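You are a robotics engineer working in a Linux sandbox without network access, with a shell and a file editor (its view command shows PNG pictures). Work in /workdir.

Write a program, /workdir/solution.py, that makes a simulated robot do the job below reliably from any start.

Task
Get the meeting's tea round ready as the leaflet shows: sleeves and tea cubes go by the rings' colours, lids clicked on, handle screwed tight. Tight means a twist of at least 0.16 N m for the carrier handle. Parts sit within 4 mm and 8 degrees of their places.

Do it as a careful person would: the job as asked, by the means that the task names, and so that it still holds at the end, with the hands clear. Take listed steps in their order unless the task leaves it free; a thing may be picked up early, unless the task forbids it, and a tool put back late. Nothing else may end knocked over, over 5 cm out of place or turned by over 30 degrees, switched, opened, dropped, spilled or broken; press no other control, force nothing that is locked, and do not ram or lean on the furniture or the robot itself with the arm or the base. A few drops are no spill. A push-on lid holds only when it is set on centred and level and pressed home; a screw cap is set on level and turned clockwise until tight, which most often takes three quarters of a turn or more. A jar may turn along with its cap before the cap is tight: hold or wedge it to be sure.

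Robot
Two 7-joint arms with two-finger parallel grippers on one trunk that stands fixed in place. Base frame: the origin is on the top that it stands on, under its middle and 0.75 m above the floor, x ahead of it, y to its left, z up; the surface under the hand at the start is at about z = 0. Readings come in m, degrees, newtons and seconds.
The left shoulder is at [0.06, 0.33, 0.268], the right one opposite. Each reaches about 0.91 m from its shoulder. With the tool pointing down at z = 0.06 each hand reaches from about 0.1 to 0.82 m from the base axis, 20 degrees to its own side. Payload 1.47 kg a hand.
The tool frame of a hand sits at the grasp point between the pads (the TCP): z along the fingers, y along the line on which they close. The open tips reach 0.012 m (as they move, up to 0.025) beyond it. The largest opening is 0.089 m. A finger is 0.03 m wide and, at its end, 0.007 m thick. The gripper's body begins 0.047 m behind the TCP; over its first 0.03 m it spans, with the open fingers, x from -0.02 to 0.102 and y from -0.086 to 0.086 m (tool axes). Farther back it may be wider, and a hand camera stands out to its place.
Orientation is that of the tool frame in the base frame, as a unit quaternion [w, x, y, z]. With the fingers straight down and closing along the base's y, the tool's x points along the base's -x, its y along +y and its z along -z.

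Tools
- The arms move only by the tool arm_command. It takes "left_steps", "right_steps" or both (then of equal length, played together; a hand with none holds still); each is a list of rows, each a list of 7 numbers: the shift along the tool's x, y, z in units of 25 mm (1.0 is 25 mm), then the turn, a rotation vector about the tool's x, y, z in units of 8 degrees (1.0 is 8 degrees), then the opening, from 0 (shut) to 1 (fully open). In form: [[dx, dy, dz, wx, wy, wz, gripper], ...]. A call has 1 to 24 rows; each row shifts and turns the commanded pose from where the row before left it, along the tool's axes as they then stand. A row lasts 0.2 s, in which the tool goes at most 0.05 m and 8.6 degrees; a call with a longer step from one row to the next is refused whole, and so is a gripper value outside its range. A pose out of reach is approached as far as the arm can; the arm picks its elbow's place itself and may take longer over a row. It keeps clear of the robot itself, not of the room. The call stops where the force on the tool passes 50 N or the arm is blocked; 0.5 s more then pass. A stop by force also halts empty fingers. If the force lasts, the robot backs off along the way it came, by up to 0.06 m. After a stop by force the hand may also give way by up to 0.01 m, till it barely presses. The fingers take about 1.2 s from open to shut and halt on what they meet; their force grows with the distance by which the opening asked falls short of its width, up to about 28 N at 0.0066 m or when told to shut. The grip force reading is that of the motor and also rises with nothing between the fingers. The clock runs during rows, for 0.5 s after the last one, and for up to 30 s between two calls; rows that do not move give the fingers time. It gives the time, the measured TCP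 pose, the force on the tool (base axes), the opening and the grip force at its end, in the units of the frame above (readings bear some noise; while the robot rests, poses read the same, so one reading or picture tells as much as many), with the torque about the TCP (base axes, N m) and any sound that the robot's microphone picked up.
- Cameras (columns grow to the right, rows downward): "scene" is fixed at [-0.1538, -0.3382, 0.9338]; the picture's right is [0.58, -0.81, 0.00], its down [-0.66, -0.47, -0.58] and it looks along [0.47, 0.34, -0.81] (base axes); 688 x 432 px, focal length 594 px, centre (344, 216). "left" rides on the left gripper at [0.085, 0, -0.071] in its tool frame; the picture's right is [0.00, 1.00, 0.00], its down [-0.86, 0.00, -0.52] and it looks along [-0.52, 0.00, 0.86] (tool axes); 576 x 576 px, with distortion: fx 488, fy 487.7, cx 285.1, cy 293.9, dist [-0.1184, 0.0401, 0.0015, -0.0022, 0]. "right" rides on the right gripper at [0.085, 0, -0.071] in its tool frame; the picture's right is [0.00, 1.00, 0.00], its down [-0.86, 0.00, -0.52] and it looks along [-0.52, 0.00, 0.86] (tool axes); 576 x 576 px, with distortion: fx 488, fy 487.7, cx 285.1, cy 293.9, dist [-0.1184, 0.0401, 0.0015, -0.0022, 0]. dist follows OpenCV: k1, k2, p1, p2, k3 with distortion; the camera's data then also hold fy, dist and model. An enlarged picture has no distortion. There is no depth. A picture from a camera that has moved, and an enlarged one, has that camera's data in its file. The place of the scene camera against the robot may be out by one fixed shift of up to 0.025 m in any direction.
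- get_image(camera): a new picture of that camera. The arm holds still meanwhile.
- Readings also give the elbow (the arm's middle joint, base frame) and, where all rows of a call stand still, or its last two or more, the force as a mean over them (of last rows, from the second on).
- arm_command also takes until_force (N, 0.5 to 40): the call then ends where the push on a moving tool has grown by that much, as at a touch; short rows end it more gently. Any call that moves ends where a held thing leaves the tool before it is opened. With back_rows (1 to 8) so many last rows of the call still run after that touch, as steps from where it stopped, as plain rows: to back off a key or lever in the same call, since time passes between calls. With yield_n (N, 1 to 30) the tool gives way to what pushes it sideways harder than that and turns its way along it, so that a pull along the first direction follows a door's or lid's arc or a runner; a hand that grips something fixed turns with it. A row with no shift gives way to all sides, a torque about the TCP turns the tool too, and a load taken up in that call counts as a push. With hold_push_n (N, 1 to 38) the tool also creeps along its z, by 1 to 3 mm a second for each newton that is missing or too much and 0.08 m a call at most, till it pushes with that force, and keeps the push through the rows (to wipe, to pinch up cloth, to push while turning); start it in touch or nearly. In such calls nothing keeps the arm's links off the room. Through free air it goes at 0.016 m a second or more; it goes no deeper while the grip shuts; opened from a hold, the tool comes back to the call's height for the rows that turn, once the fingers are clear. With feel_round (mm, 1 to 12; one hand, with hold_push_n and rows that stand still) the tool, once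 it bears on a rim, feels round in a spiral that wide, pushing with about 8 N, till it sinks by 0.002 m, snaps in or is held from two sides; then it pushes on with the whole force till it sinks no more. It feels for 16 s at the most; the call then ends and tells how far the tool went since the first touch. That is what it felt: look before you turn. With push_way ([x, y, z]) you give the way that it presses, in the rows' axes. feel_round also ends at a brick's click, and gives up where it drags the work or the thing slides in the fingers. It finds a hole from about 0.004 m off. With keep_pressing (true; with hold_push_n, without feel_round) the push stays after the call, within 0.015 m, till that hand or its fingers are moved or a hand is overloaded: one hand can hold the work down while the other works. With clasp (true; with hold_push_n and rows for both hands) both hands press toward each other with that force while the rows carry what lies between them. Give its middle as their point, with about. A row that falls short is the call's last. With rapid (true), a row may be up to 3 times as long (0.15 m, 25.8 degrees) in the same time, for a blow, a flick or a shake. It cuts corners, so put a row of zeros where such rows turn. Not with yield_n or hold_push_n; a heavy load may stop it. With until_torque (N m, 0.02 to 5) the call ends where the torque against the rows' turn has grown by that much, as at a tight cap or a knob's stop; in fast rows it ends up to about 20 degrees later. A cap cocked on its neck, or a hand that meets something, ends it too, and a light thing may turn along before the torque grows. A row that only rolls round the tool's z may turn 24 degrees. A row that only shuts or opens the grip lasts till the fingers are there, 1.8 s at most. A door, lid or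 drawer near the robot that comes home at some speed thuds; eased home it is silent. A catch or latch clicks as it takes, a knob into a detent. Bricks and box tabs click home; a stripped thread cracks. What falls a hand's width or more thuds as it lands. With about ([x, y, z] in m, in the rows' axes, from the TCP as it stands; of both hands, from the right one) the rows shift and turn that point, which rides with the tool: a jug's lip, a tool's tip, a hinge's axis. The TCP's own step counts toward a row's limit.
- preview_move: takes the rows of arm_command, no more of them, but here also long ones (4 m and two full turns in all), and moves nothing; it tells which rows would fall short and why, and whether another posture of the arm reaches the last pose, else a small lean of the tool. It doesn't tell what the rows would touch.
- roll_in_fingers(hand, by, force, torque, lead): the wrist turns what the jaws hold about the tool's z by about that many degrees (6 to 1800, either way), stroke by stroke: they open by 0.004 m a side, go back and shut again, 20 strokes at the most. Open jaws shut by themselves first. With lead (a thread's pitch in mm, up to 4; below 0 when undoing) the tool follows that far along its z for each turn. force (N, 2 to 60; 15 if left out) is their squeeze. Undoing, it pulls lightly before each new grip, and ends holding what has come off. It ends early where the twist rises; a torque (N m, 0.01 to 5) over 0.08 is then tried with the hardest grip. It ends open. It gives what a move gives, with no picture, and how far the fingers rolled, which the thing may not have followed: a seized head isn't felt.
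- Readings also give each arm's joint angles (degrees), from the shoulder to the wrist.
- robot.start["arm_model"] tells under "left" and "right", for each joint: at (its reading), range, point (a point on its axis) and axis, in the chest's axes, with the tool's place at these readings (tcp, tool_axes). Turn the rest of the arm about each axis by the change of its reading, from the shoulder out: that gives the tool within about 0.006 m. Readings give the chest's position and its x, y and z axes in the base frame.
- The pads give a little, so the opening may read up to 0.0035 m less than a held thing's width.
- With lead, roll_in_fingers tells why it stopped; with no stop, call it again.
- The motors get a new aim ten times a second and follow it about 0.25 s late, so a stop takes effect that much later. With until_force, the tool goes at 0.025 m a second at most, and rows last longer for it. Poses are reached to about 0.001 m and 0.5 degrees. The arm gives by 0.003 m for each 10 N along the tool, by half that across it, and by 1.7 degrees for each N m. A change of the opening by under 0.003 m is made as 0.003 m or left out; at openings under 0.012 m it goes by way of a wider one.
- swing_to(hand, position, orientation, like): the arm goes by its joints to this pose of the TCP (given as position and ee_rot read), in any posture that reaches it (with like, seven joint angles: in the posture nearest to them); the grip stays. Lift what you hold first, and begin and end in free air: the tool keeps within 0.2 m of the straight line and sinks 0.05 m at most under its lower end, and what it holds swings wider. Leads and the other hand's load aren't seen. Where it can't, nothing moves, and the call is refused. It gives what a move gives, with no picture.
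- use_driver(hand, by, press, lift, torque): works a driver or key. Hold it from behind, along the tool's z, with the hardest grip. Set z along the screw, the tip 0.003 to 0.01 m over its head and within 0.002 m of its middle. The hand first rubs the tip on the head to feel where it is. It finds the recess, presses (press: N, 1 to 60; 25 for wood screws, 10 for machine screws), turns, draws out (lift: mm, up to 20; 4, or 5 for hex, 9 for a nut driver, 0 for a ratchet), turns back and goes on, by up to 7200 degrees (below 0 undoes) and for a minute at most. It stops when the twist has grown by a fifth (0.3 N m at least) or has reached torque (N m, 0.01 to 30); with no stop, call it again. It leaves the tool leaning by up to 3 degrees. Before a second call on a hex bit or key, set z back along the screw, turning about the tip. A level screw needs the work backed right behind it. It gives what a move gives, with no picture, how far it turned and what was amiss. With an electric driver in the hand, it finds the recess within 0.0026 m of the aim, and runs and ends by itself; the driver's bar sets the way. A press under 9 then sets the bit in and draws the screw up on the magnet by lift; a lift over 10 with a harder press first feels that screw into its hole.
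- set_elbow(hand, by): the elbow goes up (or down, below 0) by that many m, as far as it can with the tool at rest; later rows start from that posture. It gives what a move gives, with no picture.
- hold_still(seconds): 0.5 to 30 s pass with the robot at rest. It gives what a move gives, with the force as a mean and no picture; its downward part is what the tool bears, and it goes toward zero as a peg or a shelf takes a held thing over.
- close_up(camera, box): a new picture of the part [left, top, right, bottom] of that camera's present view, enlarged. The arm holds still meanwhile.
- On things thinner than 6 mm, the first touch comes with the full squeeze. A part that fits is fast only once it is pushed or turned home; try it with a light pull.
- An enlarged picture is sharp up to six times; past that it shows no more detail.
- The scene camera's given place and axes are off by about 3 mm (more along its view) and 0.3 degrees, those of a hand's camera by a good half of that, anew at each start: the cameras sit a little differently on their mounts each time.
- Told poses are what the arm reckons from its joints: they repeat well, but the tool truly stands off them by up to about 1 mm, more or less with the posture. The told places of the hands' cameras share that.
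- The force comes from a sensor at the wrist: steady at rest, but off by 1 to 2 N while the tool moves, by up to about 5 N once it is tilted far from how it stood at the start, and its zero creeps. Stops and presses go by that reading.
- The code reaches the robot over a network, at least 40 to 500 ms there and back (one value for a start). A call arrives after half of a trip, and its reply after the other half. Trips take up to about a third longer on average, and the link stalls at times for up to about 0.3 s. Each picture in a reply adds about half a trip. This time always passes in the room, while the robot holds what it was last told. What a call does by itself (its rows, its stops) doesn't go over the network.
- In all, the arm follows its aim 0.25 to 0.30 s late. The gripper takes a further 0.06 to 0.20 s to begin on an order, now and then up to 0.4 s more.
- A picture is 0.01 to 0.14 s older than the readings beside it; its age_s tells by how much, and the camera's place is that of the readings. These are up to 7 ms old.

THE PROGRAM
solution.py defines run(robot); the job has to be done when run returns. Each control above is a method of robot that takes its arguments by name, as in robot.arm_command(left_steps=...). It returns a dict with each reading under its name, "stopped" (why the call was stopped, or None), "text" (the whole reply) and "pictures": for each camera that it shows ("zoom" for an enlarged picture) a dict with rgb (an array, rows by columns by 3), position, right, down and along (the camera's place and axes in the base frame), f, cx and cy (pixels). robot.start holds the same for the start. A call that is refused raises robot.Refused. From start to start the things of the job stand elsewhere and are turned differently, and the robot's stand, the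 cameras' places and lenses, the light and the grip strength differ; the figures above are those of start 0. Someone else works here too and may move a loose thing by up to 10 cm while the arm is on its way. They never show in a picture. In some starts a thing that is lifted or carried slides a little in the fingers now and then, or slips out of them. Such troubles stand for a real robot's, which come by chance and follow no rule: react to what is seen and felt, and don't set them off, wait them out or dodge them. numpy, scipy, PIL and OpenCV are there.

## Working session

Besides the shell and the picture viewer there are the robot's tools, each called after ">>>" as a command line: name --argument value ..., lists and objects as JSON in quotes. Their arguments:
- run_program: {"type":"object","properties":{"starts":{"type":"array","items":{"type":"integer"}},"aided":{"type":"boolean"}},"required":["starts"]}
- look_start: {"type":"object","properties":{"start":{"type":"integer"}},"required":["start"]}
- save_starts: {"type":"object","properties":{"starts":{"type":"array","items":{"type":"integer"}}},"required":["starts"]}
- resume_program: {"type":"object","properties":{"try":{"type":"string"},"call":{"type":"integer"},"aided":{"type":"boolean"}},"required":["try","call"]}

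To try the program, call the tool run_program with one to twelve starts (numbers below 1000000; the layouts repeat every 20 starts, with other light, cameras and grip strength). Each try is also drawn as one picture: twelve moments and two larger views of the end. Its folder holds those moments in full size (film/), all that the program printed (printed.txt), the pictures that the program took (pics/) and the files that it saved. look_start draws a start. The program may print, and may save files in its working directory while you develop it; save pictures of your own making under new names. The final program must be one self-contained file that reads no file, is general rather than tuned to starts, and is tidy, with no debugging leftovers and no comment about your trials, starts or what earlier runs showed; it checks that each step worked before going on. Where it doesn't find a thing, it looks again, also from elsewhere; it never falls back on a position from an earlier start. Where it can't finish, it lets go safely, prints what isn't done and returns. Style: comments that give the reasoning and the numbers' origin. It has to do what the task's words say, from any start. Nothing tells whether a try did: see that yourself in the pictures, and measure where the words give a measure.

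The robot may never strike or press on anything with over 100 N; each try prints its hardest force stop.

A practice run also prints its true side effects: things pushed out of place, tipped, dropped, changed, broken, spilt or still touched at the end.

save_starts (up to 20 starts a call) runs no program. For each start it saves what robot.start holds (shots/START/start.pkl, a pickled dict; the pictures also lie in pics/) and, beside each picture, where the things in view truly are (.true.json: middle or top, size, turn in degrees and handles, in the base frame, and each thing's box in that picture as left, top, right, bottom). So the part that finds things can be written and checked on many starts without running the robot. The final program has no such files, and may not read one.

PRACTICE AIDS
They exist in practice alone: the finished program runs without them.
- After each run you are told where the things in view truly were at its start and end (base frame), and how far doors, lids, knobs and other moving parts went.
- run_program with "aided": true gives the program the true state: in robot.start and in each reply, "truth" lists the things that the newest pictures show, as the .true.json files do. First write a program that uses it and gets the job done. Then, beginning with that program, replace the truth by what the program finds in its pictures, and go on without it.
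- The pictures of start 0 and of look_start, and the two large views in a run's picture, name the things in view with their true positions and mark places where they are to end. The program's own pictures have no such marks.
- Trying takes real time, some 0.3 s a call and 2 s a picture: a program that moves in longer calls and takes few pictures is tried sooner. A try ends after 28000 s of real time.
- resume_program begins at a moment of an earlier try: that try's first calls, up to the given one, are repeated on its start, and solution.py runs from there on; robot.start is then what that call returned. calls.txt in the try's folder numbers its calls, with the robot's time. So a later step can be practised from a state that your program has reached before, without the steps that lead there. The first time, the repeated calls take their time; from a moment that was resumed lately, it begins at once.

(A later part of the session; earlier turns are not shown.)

```bash
cd /workdir; ls; ls src dev runs; cat src/a_geometry.py src/b_shapes.py
```

```text
dev
pics
runs
shots
solution.py
src
start0
dev:
base.py
c1.py
c2.py
c3.py
c4.py
c5.py
c6.py
c7.py
d1.py
k1.py
m0.png
m1.py
m12.png
m16.png
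m2.py
m3.py
m4.png
m8.png
mont.py
mounts.pkl
sheet.py
t.pkl
tr.py
u.py
v.png
v.py

runs:
002_start1
003_start9
004_start9
005_start9
006_start9
007_start7
008_start10
008_start11
008_start14
008_start15
008_start16
008_start17
008_start19
008_start2
008_start3
008_start4
008_start5
008_start9
009_start7

src:
a_geometry.py
b_shapes.py
c_view.py
d_find.py
"""Get the tea round ready as the leaflet shows.

The leaflet's steps: the sleeves go into the wells of their colour, a cup into each sleeve, a tea
cube of the ring's colour into each cup, a lid onto each cup, the room card into the slot, and the
handle onto the stud.

Everything is found with the hand cameras, by fitting the known outline of a part to the edges in
a picture. Lengths are in metres and angles in degrees; a pose is a 4 x 4 matrix in the base frame.
The sizes of the parts and of the gripper were measured in enlarged pictures.
"""
import itertools

import cv2
import numpy as np
from scipy.optimize import least_squares
from scipy.spatial.transform import Rotation

MM = 0.001
X, Y, Z = np.eye(3)


# ------------------------------------------------------------------------------------ geometry

def unit(v):
    v = np.asarray(v, float)
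    return v / np.maximum(np.linalg.norm(v, axis=-1, keepdims=True), 1e-12)


def length(v):
    return float(np.linalg.norm(v))


def wrap(angle, period=360.0):
    return (angle + period / 2) % period - period / 2


def heading(v):
    return float(np.degrees(np.arctan2(v[1], v[0])))


def angle_between(a, b):
    return float(np.degrees(np.arccos(np.clip(unit(a) @ unit(b), -1, 1))))


def from_rotvec(radians):
    return cv2.Rodrigues(np.asarray(radians, float))[0]


def rotvec(R):
    return Rotation.from_matrix(R).as_rotvec()


def turn(axis, degrees):
    return from_rotvec(unit(axis) * np.radians(degrees))


def turn_onto(a, b):
    """The shortest turn that takes direction a to direction b."""
    axis = np.cross(a, b)
    if length(axis) < 1e-9:
        axis = np.cross(a, X if abs(a[0]) < 0.9 else Y)
    return turn(axis, angle_between(a, b))


def pose(p=(0, 0, 0), R=np.eye(3)):
    T = np.eye(4)
    T[:3, :3], T[:3, 3] = R, p
    return T


def inverse(T):
    return pose(-T[:3, :3].T @ T[:3, 3], T[:3, :3].T)


def apply(T, points):
    return np.asarray(points, float) @ T[:3, :3].T + T[:3, 3]


def shifted(T, by):
    return pose(T[:3, 3] + by, T[:3, :3])


def turned(T, R, about):
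    """The pose T after the turn R (base axes) about the point `about`."""
    return pose(about + R @ (T[:3, 3] - about), R @ T[:3, :3])


def tilt(T):
    return angle_between(T[:3, 2], Z)


# -------------------------------------------------------------------------------------- shapes
# A shape tells, in its own frame, which edges an eye sees on it (points with their tangents) and
# which points it hides from that eye. `skin` is a cloud of points on it, for clearance checks.

def circle(radius, height, count):
    a = (np.arange(count) + 0.5) * 2 * np.pi / count
    out = np.stack([np.cos(a), np.sin(a), 0 * a], 1)
    return radius * out + height * Z, np.cross(Z, out)


class Round:
    """A turned shape about z. The outline is a list of (radius, height) in mm.

    creases: the corners of the outline that show as edges. walls: the pieces of the outline whose
    flanks show as edges. bead: (radius, height, thickness / 2) of a rolled rim.
    """

    def __init__(self, outline, creases, walls, bead=None):
        self.outline = np.array(outline, float) * MM
        self.creases, self.walls = creases, walls
        self.bead = None if bead is None else np.array(bead) * MM
        self.radius, self.height = self.outline.max(0)
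        self.middle = Z * self.height / 2
        rings = [a + (b - a) * s for a, b in zip(self.outline, self.outline[1:])
                 for s in np.arange(0, 1, 1 / np.ceil(length(b - a) / (8 * MM)))]
        self.skin = np.vstack([circle(r, h, 1 + int(r / (1.2 * MM)))[0] for r, h in rings])

    def edges(self, eye):
        parts = [circle(*self.outline[i], 64) for i in self.creases]
        for i in self.walls:
            (r0, h0), (r1, h1) = self.outline[i:i + 2]
            # A cone's flank lies where its surface normal is square to the line of sight.
            cosine = (r0 + (r1 - r0) / (h1 - h0) * (eye[2] - h0)) / max(length(eye[:2]), 1e-9)
            if abs(cosine) < 1:
                for side in (-1, 1):
                    out = turn(Z, heading(eye) + side * np.degrees(np.arccos(cosine))) @ X
                    a, b = r0 * out + h0 * Z, r1 * out + h1 * Z
                    s = np.linspace(0.1, 0.9, 3 + int(abs(h1 - h0) / (2.5 * MM)))[:, None]
                    parts.append((a + s * (b - a), np.tile(unit(b - a), (len(s), 1))))
        points, tangents = (np.vstack(p) for p in zip(*parts))
        seen = ~self.hides(points, eye)
        parts = [(points[seen], tangents[seen])]
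        if self.bead is not None:
            core, along = circle(*self.bead[:2], 64)
            across = unit(np.cross(along, eye - core)) * self.bead[2]
            seen = ~self.hides(core + 4 * MM * unit(eye - core), eye)
            parts += [((core + side * across)[seen], along[seen]) for side in (-1, 1)]
        return tuple(np.vstack(p) for p in zip(*parts))

    def hides(self, points, eye):
        way = unit(eye - points)
        start = points + 1.5 * MM * way
        hidden = np.zeros(len(points), bool)
        with np.errstate(all="ignore"):
            for (r0, h0), (r1, h1) in zip(self.outline, self.outline[1:]):
                if h0 == h1:
                    t = (h0 - start[:, 2]) / way[:, 2]
                    r = np.hypot(*(start[:, :2] + t[:, None] * way[:, :2]).T)
                    hidden |= (t > 0) & (r > min(r0, r1)) & (r < max(r0, r1))
                    continue
                slope = (r1 - r0) / (h1 - h0)
                r = r0 + slope * (start[:, 2] - h0)
                a = (way[:, :2] ** 2).sum(1) - (slope * way[:, 2]) ** 2
                b = (start[:, :2] * way[:, :2]).sum(1) - r * slope * way[:, 2]
                root = np.sqrt(b * b - a * ((start[:, :2] ** 2).sum(1) - r * r))
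                for t in ((-b - root) / a, (-b + root) / a):
                    h = start[:, 2] + t * way[:, 2]
                    hidden |= (t > 0) & (h > min(h0, h1)) & (h < max(h0, h1))
        return hidden


class Block:
    """A box between the corners low and high (mm). Its edges are its outline as the eye sees it,
    each running so that the box lies on the same side of it."""

    def __init__(self, low, high):
        self.low, self.high = np.array(low) * MM, np.array(high) * MM
        self.middle = (self.low + self.high) / 2
        self.corners = np.array(list(itertools.product(*zip(self.low, self.high))))
        steps = [np.linspace(a, b, 2 + int((b - a) / (8 * MM))) for a, b in zip(self.low, self.high)]
        grid = np.array(list(itertools.product(*steps)))
        self.skin = grid[(np.isclose(grid, self.low) | np.isclose(grid, self.high)).any(1)]

    def edges(self, eye):
        half = (self.high - self.low) / 2
        points, tangents = [], []
        for k in range(3):
            i, j = (k + 1) % 3, (k + 2) % 3
            for si, sj in itertools.product((-1, 1), repeat=2):
                if (si * (eye - self.middle)[i] > half[i]) == (sj * (eye - self.middle)[j] > half[j]):
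                    continue
                out = si * half[i] * np.eye(3)[i] + sj * half[j] * np.eye(3)[j]
                along = np.eye(3)[k]
                along = along * np.sign(np.cross(along, self.middle + out - eye) @ out)
                for s in np.linspace(-0.8, 0.8, 12 if half[k] > 5 * MM else 4):
                    points.append(self.middle + out + s * half[k] * along)
                    tangents.append(along)
        return np.array(points), np.array(tangents)

    def hides(self, points, eye):
        with np.errstate(all="ignore"):
            t = (np.array([self.low, self.high])[:, None] - points) / (eye - points)
        enter, leave = t.min(0).max(1), t.max(0).min(1)
        return (enter < leave) & (leave > 0) & (enter < 1)

    def distance(self, points):
        """How far the points lie outside the box; below zero inside."""
        over = np.maximum(self.low - points, points - self.high)
        return np.linalg.norm(np.maximum(over, 0), axis=-1) + np.minimum(over.max(-1), 0)


class Carrier:
    """The carrier. Its origin is the foot of the stud, and the card's slot lies toward -x."""

    WELLS = [np.array([x, y, 0]) * 48 * MM for x in (-1, 1) for y in (-1, 1)]
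    RING = 30.2 * MM, 36.55 * MM
    BODY = Block((-108, -96, -28), (96, 96, 0))
    SOCKET = Block((-106, -32, 0), (-94, 32, 12))
    SLOT = np.array([-100, 0, 12]) * MM
    STUD = Block((-4, -4, 0), (4, 4, 16.5))
    middle = np.zeros(3)
    skin = np.vstack([BODY.skin[BODY.skin[:, 2] > -20 * MM], SOCKET.skin, STUD.skin])

    def edges(self, eye):
        rings = [circle(r, 0, 48) for r in self.RING]
        points = np.vstack([well + p for well in self.WELLS for p, _ in rings])
        tangents = np.vstack([t for _ in self.WELLS for _, t in rings])
        seen = ~self.SOCKET.hides(points, eye) & ~self.STUD.hides(points, eye)
        return points[seen], tangents[seen]

    def hides(self, points, eye):
        return self.BODY.hides(points + 1.5 * MM * unit(eye - points), eye)


SLEEVE = Round([(26.6, 0), (30, 28), (27.9, 28), (24.5, 0), (26.6, 0)], creases=[0, 1, 2, 3], walls=[0])
CUP = Round([(0, 0), (22.1, 0), (29.1, 57), (31, 58), (29.7, 60), (28.3, 58), (21.5, 3), (0, 3)],
            creases=[1], walls=[1], bead=(29.7, 58.6, 1.3))
LID = Round([(0, 0), (32.5, 0), (32.5, 5.6), (31.2, 7), (26.9, 7), (24.5, 17), (21.9, 17), (21.2, 14.3), (0, 14.3)],
            creases=[1, 2, 5, 6, 7], walls=[4])
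HANDLE = Round([(0, 0), (14, 0), (14, 16), (9, 16), (9, 92), (16, 100), (16, 122), (12, 127), (0, 127)],
               creases=[1, 2, 4, 7], walls=[1, 3, 4, 5, 6])
CUBE = Block((-12, -12, -12), (12, 12, 12))
CARD = Block((-2, -28, 0), (2, 28, 46))
HOLDER = Block((-6.5, -32, 0), (6.5, 32, 10))
CARRIER = Carrier()

MAT_TOP, CARRIER_TOP = 8 * MM, 36 * MM


def tip_reach(opening):
    """How far the finger tips stand beyond the TCP: they swing on links 55 mm long, from 25 mm
    when nearly shut to 12 mm when open."""
    return float(np.sqrt(0.055 ** 2 - (opening / 2 - 0.009) ** 2) - 0.030)


def finger_blocks(opening, margin=0.0):
    """The fingers in the tool frame: pad, backing strip, knuckle and the links that flare out."""
    w, tip, m = opening / 2 / MM, tip_reach(opening) / MM, margin / MM
    parts = [(15.5, w, w + 7, tip - 38, tip), (8, w + 7, w + 13, tip - 39, tip - 7),
             (14, w + 2, w + 19, tip - 52, tip - 38), (8, w + 15, w + 30, tip - 66, tip - 46),
             (8, w + 25, min(w + 50, 86), -85, tip - 56)]
    return [Block((-x - m, min(s * y0, s * y1) - m, z0 - m), (x + m, max(s * y0, s * y1) + m, z1 + m))
            for x, y0, y1, z0, z1 in parts for s in (-1, 1)]
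```

```bash
cd /workdir; cat src/c_view.py src/d_find.py
```

```text
# ------------------------------------------------------------------------- pictures and fitting

class View:
    """One picture of a hand camera, with where it was taken from."""

    def __init__(self, picture, tool, opening, mount=np.eye(4), gains=np.ones(3)):
        axes = np.array([picture["right"], picture["down"], picture["along"]], float).T
        self.told = pose(picture["position"], Rotation.from_matrix(axes).as_matrix())
        self.tool, self.opening = tool, opening
        self.focal = np.array([picture["f"], picture.get("fy", picture["f"])], float)
        # The told centre counts from the picture's corner, array indices from a pixel's middle.
        self.centre = np.array([picture["cx"], picture["cy"]]) - 0.5
        self.lens = np.array(picture.get("dist", np.zeros(5)), float)
        self.raw = np.asarray(picture["rgb"], np.float32)
        self.fingers = finger_blocks(opening, margin=1.5 * MM)
        self.adjust(mount, gains)

    def adjust(self, mount, gains):
        """Apply the camera's calibration: how it sits on its mount, and its colour cast."""
        self.T = self.told @ mount
        self.eye = self.T[:3, 3]
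        self.rgb = cv2.GaussianBlur(self.raw * np.float32(gains), (0, 0), 0.8)
        # The square root evens out the contrast of edges in bright and in dark places.
        self.tone = np.sqrt(self.rgb / max(float(np.median(self.rgb)), 20.0))
        self.layers = {}

    def project(self, points):
        local = apply(inverse(self.T), points)
        x, y = np.moveaxis(np.clip(local[..., :2] / np.maximum(local[..., 2:], 1e-3), -1.5, 1.5), -1, 0)
        k1, k2, p1, p2, k3 = self.lens
        r2 = x * x + y * y
        bend = 1 + r2 * (k1 + r2 * (k2 + r2 * k3))
        return np.stack([x * bend + 2 * p1 * x * y + p2 * (r2 + 2 * x * x),
                         y * bend + p1 * (r2 + 2 * y * y) + 2 * p2 * x * y], -1) * self.focal + self.centre

    def rays(self, pixels):
        flat = ((np.reshape(pixels, (-1, 1, 2)) - self.centre) / self.focal).astype(float)
        flat = cv2.undistortPoints(flat, np.eye(3), self.lens)[:, 0]
        return unit(np.c_[flat, np.ones(len(flat))]) @ self.T[:3, :3].T

    def at_height(self, pixels, height):
        rays = self.rays(pixels)
        return self.eye + rays * ((height - self.eye[2]) / np.minimum(rays[:, 2], -1e-3))[:, None]

    def pixel_size(self, point):
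        return length(point - self.eye) / self.focal[0]

    def sees(self, points, others=()):
        """Which points lie in the picture, with no finger and none of the others in front."""
        pixels = self.project(points)
        seen = ((pixels > 3) & (pixels < np.array(self.rgb.shape[1::-1]) - 4)).all(1)
        for shape, T in [(block, self.tool) for block in self.fingers] + list(others):
            back = inverse(T)
            seen &= ~shape.hides(apply(back, points), apply(back, self.eye))
        return seen

    def sample(self, image, pixels):
        pixels = np.asarray(pixels, np.float32)
        grid = pixels.reshape(len(pixels), -1, 2)
        values = cv2.remap(image, grid, None, cv2.INTER_LINEAR, borderMode=cv2.BORDER_REPLICATE)
        return values.reshape(*pixels.shape[:-1], -1)

    def tint(self, colour):
        """How strongly each pixel leans toward the colour, whatever its brightness."""
        if colour not in self.layers:
            lean = self.rgb @ np.float32(TINTS[colour])
            self.layers[colour] = lean / (self.rgb.sum(2) + 12)
        return self.layers[colour]


TINTS = {"red": (1, -1, 0), "green": (-1, 1, 0), "blue": (-1, 0, 1), "yellow": (0, 1, -1), "orange": (1, 0, -1)}

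# A step of this much a pixel in View.tone counts as a clear edge; the grain stays under half of it.
CLEAR_EDGE = 0.012


def match_edges(view, shape, T, reach, others=(), colour=None):
    """Pair the shape's edges with those in the picture, up to `reach` pixels to either side.

    Gives the points (shape's frame), their edges' normals in the picture, the pixels where the
    edges were found, and how clear each is (0 to 1). With a colour, only a step from that colour
    inside to less of it outside counts, which keeps printed labels from being taken for edges.
    """
    local, tangents = shape.edges(apply(inverse(T), view.eye))
    points = apply(T, local)
    seen = view.sees(points, others)
    local, points, tangents = local[seen], points[seen], tangents[seen] @ T[:3, :3].T
    if len(local) == 0:
        return local, np.zeros((0, 2)), np.zeros((0, 2)), np.zeros(0)
    pixels = view.project(points)
    along = unit(view.project(points + 0.1 * MM * tangents) - pixels)
    normals = np.stack([along[:, 1], -along[:, 0]], 1)
    steps = np.arange(-np.ceil(reach) - 2, np.ceil(reach) + 2.01, 0.5)
    line = pixels[:, None] + steps[:, None] * normals[:, None]
    image = view.tone if colour is None else view.tint(colour)
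    profile = sum(view.sample(image, line + k * along[:, None]) for k in (-2, -1, 0, 1, 2)) / 5
    slope = profile[:, 2:] - profile[:, :-2]
    slope = np.sqrt((slope ** 2).mean(2)) if colour is None else np.maximum(-slope[..., 0], 0)
    before, here, after, steps = slope[:, :-2], slope[:, 1:-1], slope[:, 2:], steps[2:-2]
    peaks = (here >= before) & (here > after)
    merit = peaks * np.sqrt(np.minimum(here, 4 * CLEAR_EDGE)) * np.exp(-(steps / reach) ** 2)
    pick = np.arange(len(local)), merit.argmax(1)
    bend = np.minimum(before[pick] - 2 * here[pick] + after[pick], -1e-9)
    offset = steps[pick[1]] + np.clip(0.25 * (before[pick] - after[pick]) / bend, -0.5, 0.5)
    clear = peaks[pick] * np.clip(2 * here[pick] / CLEAR_EDGE - 0.6, 0, 1)
    return local, normals, pixels + offset[:, None] * normals, clear


def misses(view, T, match):
    local, normals, found, _ = match
    return ((view.project(apply(T, local)) - found) * normals).sum(1)


def support(views, shape, T, others=(), colour=None):
    """The share of the shape's visible edges that the pictures bear out, and how many there are."""
    borne = count = 0
    for view in views:
        slack = max(1.2, 0.5 * MM / view.pixel_size(T[:3, 3]))
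        match = match_edges(view, shape, T, 2 * slack, others, colour)
        if len(match[0]):
            borne += (match[3] * (np.abs(misses(view, T, match)) < slack)).sum()
            count += len(match[0])
    return borne / max(count, 1), count


def fit(views, shape, T, reach=4 * MM, others=(), colour=None, give=(20 * MM, 20 * MM, 20 * MM, 30, 30, 30)):
    """Move the shape from the pose T until its edges lie on those in the pictures.

    `give` tells how far it is expected to shift along and turn about the base axes, which settles
    what the pictures leave open.
    """
    stiffness = 1 / np.r_[give[:3], np.radians(give[3:])]
    moved = np.zeros(6)
    for share in (1, 1, 0.7, 0.5, 0.35, 0.25, 0, 0):
        rows, errors, weights, scales = [], [], [], []
        middle = apply(T, shape.middle)
        for view in views:
            pixels = max(share * reach / view.pixel_size(middle), 2.0)
            match = match_edges(view, shape, T, pixels, others, colour)
            if len(match[0]) == 0:
                continue
            points = apply(T, match[0])
            here = view.project(points)
            pull = np.stack([((view.project(points + 0.01 * MM * axis) - here) * match[1]).sum(1)
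                             for axis in (X, Y, Z)], 1) / (0.01 * MM)
            rows.append(np.c_[pull, np.cross(points - middle, pull)])
            errors.append(((here - match[2]) * match[1]).sum(1))
            weights.append(match[3])
            scales.append(np.full(len(points), 0.35 * pixels))
        if not rows:
            break
        J, e, w, scale = np.vstack(rows), np.hstack(errors), np.hstack(weights), np.hstack(scales)
        step = np.zeros(6)
        for _ in range(4):
            # Neighbouring points err alike, so each counts as if it were off by two pixels.
            robust = w / (1 + ((e + J @ step) / scale) ** 2) / 4
            step = -np.linalg.solve(J.T @ (robust[:, None] * J) + np.diag(stiffness ** 2),
                                    J.T @ (robust * e) + stiffness ** 2 * moved)
        moved += step
        T = shifted(turned(T, from_rotvec(step[3:]), middle), step[:3])
    return T


def calibrate(views, carrier):
    """From pictures of the carrier taken all round: how the camera sits on its mount, and where
    the carrier stands as this arm reckons. Both are solved together, as the rings stay put."""
    matches = [match_edges(view, CARRIER, fit([view], CARRIER, carrier), 2.0) for view in views]

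    def solution(x):
        return (pose(x[:3] * MM, from_rotvec(np.radians(x[3:6]))),
                pose(carrier[:3, 3] + x[6:9] * MM, from_rotvec(np.radians(x[9:])) @ carrier[:3, :3]))

    def residuals(x):
        mount, T = solution(x)
        for view in views:
            view.T = view.told @ mount
        # What each may be off by (mm and degrees): the mount as the robot's data tell, the carrier
        # freely on the mat but hardly in height or tilt.
        leeway = np.array([2, 2, 2, 0.3, 0.3, 0.3, 20, 20, 0.3, 0.2, 0.2, 10])
        return np.hstack([m[3] * misses(view, T, m) / 2 for view, m in zip(views, matches)] + [x / leeway])

    return solution(least_squares(residuals, np.zeros(12), loss="soft_l1", f_scale=1.0).x)


# ------------------------------------------------------------------------------- finding things

# Hue (from, to) and saturation (from, to), once the carrier's face has been made grey. The table
# has the yellow things' hue but only 0.35 of saturation.
COLOURS = {"red": (-20, 11, 0.42, 1), "green": (90, 165, 0.2, 1), "blue": (200, 240, 0.36, 1),
           "yellow": (35, 60, 0.56, 1), "orange": (13, 28, 0.64, 1), "wood": (14, 33, 0.36, 0.68)}
RING_COLOURS = ("green", "blue", "red", "yellow")
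SHAPES = {"sleeve": SLEEVE, "cup": CUP, "cube": CUBE, "lid": LID, "card": CARD, "handle": HANDLE}


class Thing:
    def __init__(self, kind, colour, T):
        self.kind, self.colour, self.T = kind, colour, T
        self.shape = SHAPES[kind]
        self.placed = False     # it sits at its place in the carrier
        self.lost = False       # it is no longer where it was last seen

    @property
    def name(self):
        return f"{self.colour} {self.kind}" if self.colour in RING_COLOURS else self.kind

    @property
    def middle(self):
        return apply(self.T, self.shape.middle)

    @property
    def tint(self):
        """Printed things are fitted by their colour's outline."""
        return self.colour if self.kind in ("cube", "card") else None


def is_colour(rgb, colour):
    hsv = cv2.cvtColor(np.float32(rgb).reshape(1, -1, 3), cv2.COLOR_RGB2HSV)[0]
    low, high, pale, full = COLOURS[colour]
    match = ((hsv[:, 0] - low) % 360 <= high - low) & (hsv[:, 1] >= pale) & (hsv[:, 1] <= full) & (hsv[:, 2] > 14)
    return match.reshape(np.shape(rgb)[:-1])


def colours_at(view, points, others=()):
    seen = view.sees(points, others)
    return view.sample(view.rgb, view.project(points))[seen]


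def edge_planes(view):
    """For every edge pixel: its ray, and the normal of the plane through the eye and that edge."""
    if "edges" not in view.layers:
        dx, dy = (cv2.Sobel(view.tone, cv2.CV_32F, *d, scale=1 / 8) for d in ((1, 0), (0, 1)))
        scale = 100 / CLEAR_EDGE
        rows, columns = np.nonzero(cv2.Canny(np.int16(dx * scale), np.int16(dy * scale), 70, 130, L2gradient=True))
        xx, xy, yy = (cv2.GaussianBlur((a * b).sum(2), (0, 0), 1.5)[rows, columns]
                      for a, b in ((dx, dx), (dx, dy), (dy, dy)))
        across = 0.5 * np.arctan2(2 * xy, xx - yy)
        pixels = np.stack([columns, rows], 1).astype(float)
        rays = view.rays(pixels)
        planes = unit(np.cross(rays, view.rays(pixels + np.stack([-np.sin(across), np.cos(across)], 1))))
        view.layers["edges"] = pixels, rays, planes
    return view.layers["edges"]


def leaning(*angles):
    """Directions that lean from upright by these angles, about 10 degrees apart."""
    return [turn(Z, a) @ turn(Y, lean) @ Z for lean in angles
            for a in np.linspace(0, 360, max(1, int(36 * np.sin(np.radians(lean)))), endpoint=False)]


def find_circles(view, radius, height, normals, colour=None, count=12):
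    """Centres and normals of circles of this radius whose centre lies at this height.

    Each edge pixel votes for the two centres from which such a circle would touch it.
    """
    pixels, rays, planes = edge_planes(view)
    keep = rays[:, 2] < -0.3
    if colour is not None:
        near = cv2.dilate(np.uint8(is_colour(view.rgb, colour)), np.ones((5, 5), np.uint8))
        keep &= near[pixels[:, 1].astype(int), pixels[:, 0].astype(int)] > 0
    rays, planes = rays[keep], planes[keep]
    cell, size = 2 * MM, 500
    corner = view.eye[:2] - cell * size / 2
    layers = []
    for normal in normals:
        out = np.cross(unit(np.cross(normal, planes)), normal) * radius
        votes = np.zeros(size * size)
        for side in (-1, 1):
            reach = (height + side * out[:, 2] - view.eye[2]) / rays[:, 2]
            i, j = np.floor((view.eye[:2] + reach[:, None] * rays[:, :2] - side * out[:, :2] - corner) / cell).T
            inside = (i >= 0) & (i < size) & (j >= 0) & (j < size)
            votes += np.bincount((i * size + j)[inside].astype(int), reach[inside], size * size)
        layers.append(cv2.GaussianBlur(np.float32(votes).reshape(size, size), (0, 0), 0.8))
    best = np.max(layers, 0) / (view.focal[0] * 2 * np.pi * radius)
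    peaks = np.argwhere((best == cv2.dilate(best, np.ones((11, 11), np.uint8))) & (best > 0.025))
    peaks = sorted(peaks, key=lambda p: -best[tuple(p)])[:count]
    return [(np.r_[corner + (p + 0.5) * cell, height], normals[int(np.argmax([v[tuple(p)] for v in layers]))])
            for p in peaks]


def find_blobs(view, colour, height, smallest, largest):
    """Middles of the patches of a colour whose area (mm2) fits, taken to lie at this height."""
    mask = cv2.morphologyEx(np.uint8(is_colour(view.rgb, colour)), cv2.MORPH_OPEN, np.ones((2, 2), np.uint8))
    # Closing by 8 mm joins the halves of a face that its label parts.
    bridge = int(8 * MM * view.focal[0] / max(view.eye[2] - height, 0.08)) | 1
    mask = cv2.morphologyEx(mask, cv2.MORPH_CLOSE, cv2.getStructuringElement(cv2.MORPH_ELLIPSE, (bridge, bridge)))
    found = []
    for contour in cv2.findContours(mask, cv2.RETR_EXTERNAL, cv2.CHAIN_APPROX_SIMPLE)[0]:
        moments = cv2.moments(cv2.convexHull(contour))
        if moments["m00"] > 20:
            middle = view.at_height([moments["m10"] / moments["m00"], moments["m01"] / moments["m00"]], height)[0]
            if smallest < moments["m00"] * (view.pixel_size(middle) / MM) ** 2 < largest:
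                found.append(middle)
    return found


def find_carrier(view):
    """The carrier's pose from its four rings; its slot is the darkest of the four sides."""
    rings = [c for c, _ in find_circles(view, CARRIER.RING[1], CARRIER_TOP, [Z])]
    pitch = length(CARRIER.WELLS[0] - CARRIER.WELLS[1])
    best, found = 0.6, None
    for a, b in itertools.permutations(rings, 2):
        if abs(length(a - b) - pitch) < 5 * MM:
            R = turn(Z, heading(b - a))
            T = fit([view], CARRIER, pose((a + b) / 2 + R @ Y * pitch / 2, R), 5 * MM)
            share, count = support([view], CARRIER, T)
            if share > best and count > 300:
                best, found = share, T
    if found is None:
        return None

    def brightness(T):
        seen = colours_at(view, apply(T, CARRIER.SLOT + np.linspace(-0.02, 0.02, 9)[:, None] * Y))
        return seen.mean() if len(seen) else np.inf

    return min((pose([*found[:2, 3], CARRIER_TOP], turn(Z, heading(found[:3, 0]) + a)) for a in (0, 90, 180, 270)),
               key=brightness)


def white_balance(views, carrier):
    """Gains that make the carrier's face grey."""
    face = apply(carrier, circle(22 * MM, 0, 16)[0])
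    grey = np.median(np.vstack([view.sample(view.raw, view.project(face)) for view in views]), 0)
    return grey.mean() / grey


def ring_colour(views, carrier, well):
    ring = apply(carrier, well + circle(np.mean(CARRIER.RING), 0, 24)[0])
    seen = np.vstack([colours_at(view, ring) for view in views])
    return max(RING_COLOURS, key=lambda colour: is_colour(seen, colour).sum())


def guesses(view, kind, colour):
    """Places in the picture where such a thing may lie, each as a list of poses to try."""
    def hung(shape_height, circles):
        return [[pose(centre - shape_height * normal, turn_onto(Z, normal))] for centre, normal in circles]

    if kind == "sleeve":
        return hung(28 * MM, find_circles(view, 29 * MM, 35 * MM, leaning(0, 10), colour, 4))
    if kind == "cup":
        return hung(58.6 * MM, find_circles(view, 29.7 * MM, 64 * MM, leaning(0, 10, 20)))
    if kind == "lid":
        return hung(5 * MM, find_circles(view, 32.5 * MM, 12 * MM, leaning(0, 10), count=16))
    if kind == "cube":
        return [[pose(middle, turn_onto(Z, up) @ turn(Z, a)) for up in [Z] + leaning(22)[::3] for a in (0, 30, 60)]
                for middle in find_blobs(view, colour, 18 * MM, 250, 1700)]
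    if kind == "card":
        return [[pose(middle - 28 * MM * Z, turn(Z, a)) for a in range(0, 180, 15)]
                for middle in find_blobs(view, colour, 36 * MM, 100, 3500)]
    knob = 111 * MM
    lying = [[pose(middle - knob * (turn(Z, a) @ X), turn(Z, a) @ turn(Y, 90)) for a in range(0, 360, 6)]
             for middle in find_blobs(view, "wood", 21 * MM, 400, 2000)]
    return lying + [[pose(middle - knob * Z)] for middle in find_blobs(view, "wood", MAT_TOP + knob, 400, 2000)]


def looks_right(view, thing, T, others):
    """Whether the colours at the pose T are those of the thing. None where it isn't in sight."""
    def ring(radius, height):
        return colours_at(view, apply(T, circle(radius * MM, height * MM, 32)[0]), others)

    if thing.kind == "sleeve":
        rim = ring(29, 28)
        return is_colour(rim, thing.colour).mean() > 0.5 if len(rim) > 6 else None
    if thing.kind in ("cup", "lid"):
        rim, beside = (ring(29.7, 59.5), ring(36, 59.5)) if thing.kind == "cup" else (ring(28, 7), ring(38, 7))
        if min(len(rim), len(beside)) < 6:
            return None
        grey = np.median(np.ptp(rim, axis=1) / (rim.max(1) + 8)) < 0.3
        # In blue light the white rim outshines both the mat and the beige table.
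        brighter = np.median(rim[:, 2]) / np.median(beside[:, 2])
        return grey and (brighter > 1.1 if thing.kind == "cup" else brighter < 1.35)
    if thing.kind == "handle":
        knob = colours_at(view, apply(T, np.linspace(104, 118, 8)[:, None] * MM * Z), others)
        return is_colour(knob, "wood").mean() > 0.4 if len(knob) > 3 else None
    return True


def lowest(shape, T):
    return apply(T, shape.skin)[:, 2].min()


def judge(views, thing, T, others):
    """How well the pictures bear out the thing at the pose T, from 0 to 1."""
    share, count = support(views, thing.shape, T, others, thing.tint)
    verdicts = [v for v in (looks_right(view, thing, T, others) for view in views) if v is not None]
    if count < (25 if thing.tint else 80) or not verdicts or np.mean(verdicts) < 0.5:
        return 0.0
    return share


def search(views, kind, colour, others, allowed):
    """All things of a kind that the pictures show at rest where `allowed` says, the surest first."""
    found = []
    for view in views:
        for poses in guesses(view, kind, colour):
            thing = Thing(kind, colour, poses[0])
            if not allowed(thing.middle) or any(length(thing.middle - t.middle) < 12 * MM for _, t in found):
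                continue
            showing = [v for v in views if v.sees(thing.middle[None], others)[0]] or [view]
            if len(poses) > 20:
                poses = sorted(poses, key=lambda T: -rough_support(view, thing.shape, T))[:4]
            fits = [fit([view], thing.shape, T, 4 * MM, others, thing.tint, give=RESTING) for T in poses]
            fits = sorted(fits, key=lambda T: -judge([view], thing, T, others))[:4]
            fits = [fit(showing, thing.shape, T, 3 * MM, others, thing.tint, give=RESTING)
                    for T in fits if judge([view], thing, T, others) > 0.3]
            scored = [(judge(showing, thing, T, others), T) for T in fits
                      if -5 * MM < lowest(thing.shape, T) < MAT_TOP + 5 * MM]
            if scored:
                score, thing.T = max(scored, key=lambda s: s[0])
                if score > 0.4:
                    found.append((score, thing))
    kept = []
    for score, thing in sorted(found, key=lambda f: -f[0]):
        if all(length(thing.middle - other.middle) > 35 * MM for other in kept):
            thing.score = score
            kept.append(thing)
    return kept


def rough_support(view, shape, T):
    """Like support, for a pose that may be a few millimetres off."""
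    clear = match_edges(view, shape, T, 3 * MM / view.pixel_size(T[:3, 3]))[3]
    return clear.sum() / max(len(clear), 60)


# A thing that lies about is within a few millimetres of the height at which it was guessed.
RESTING = (20 * MM, 20 * MM, 4 * MM, 15, 15, 30)
```

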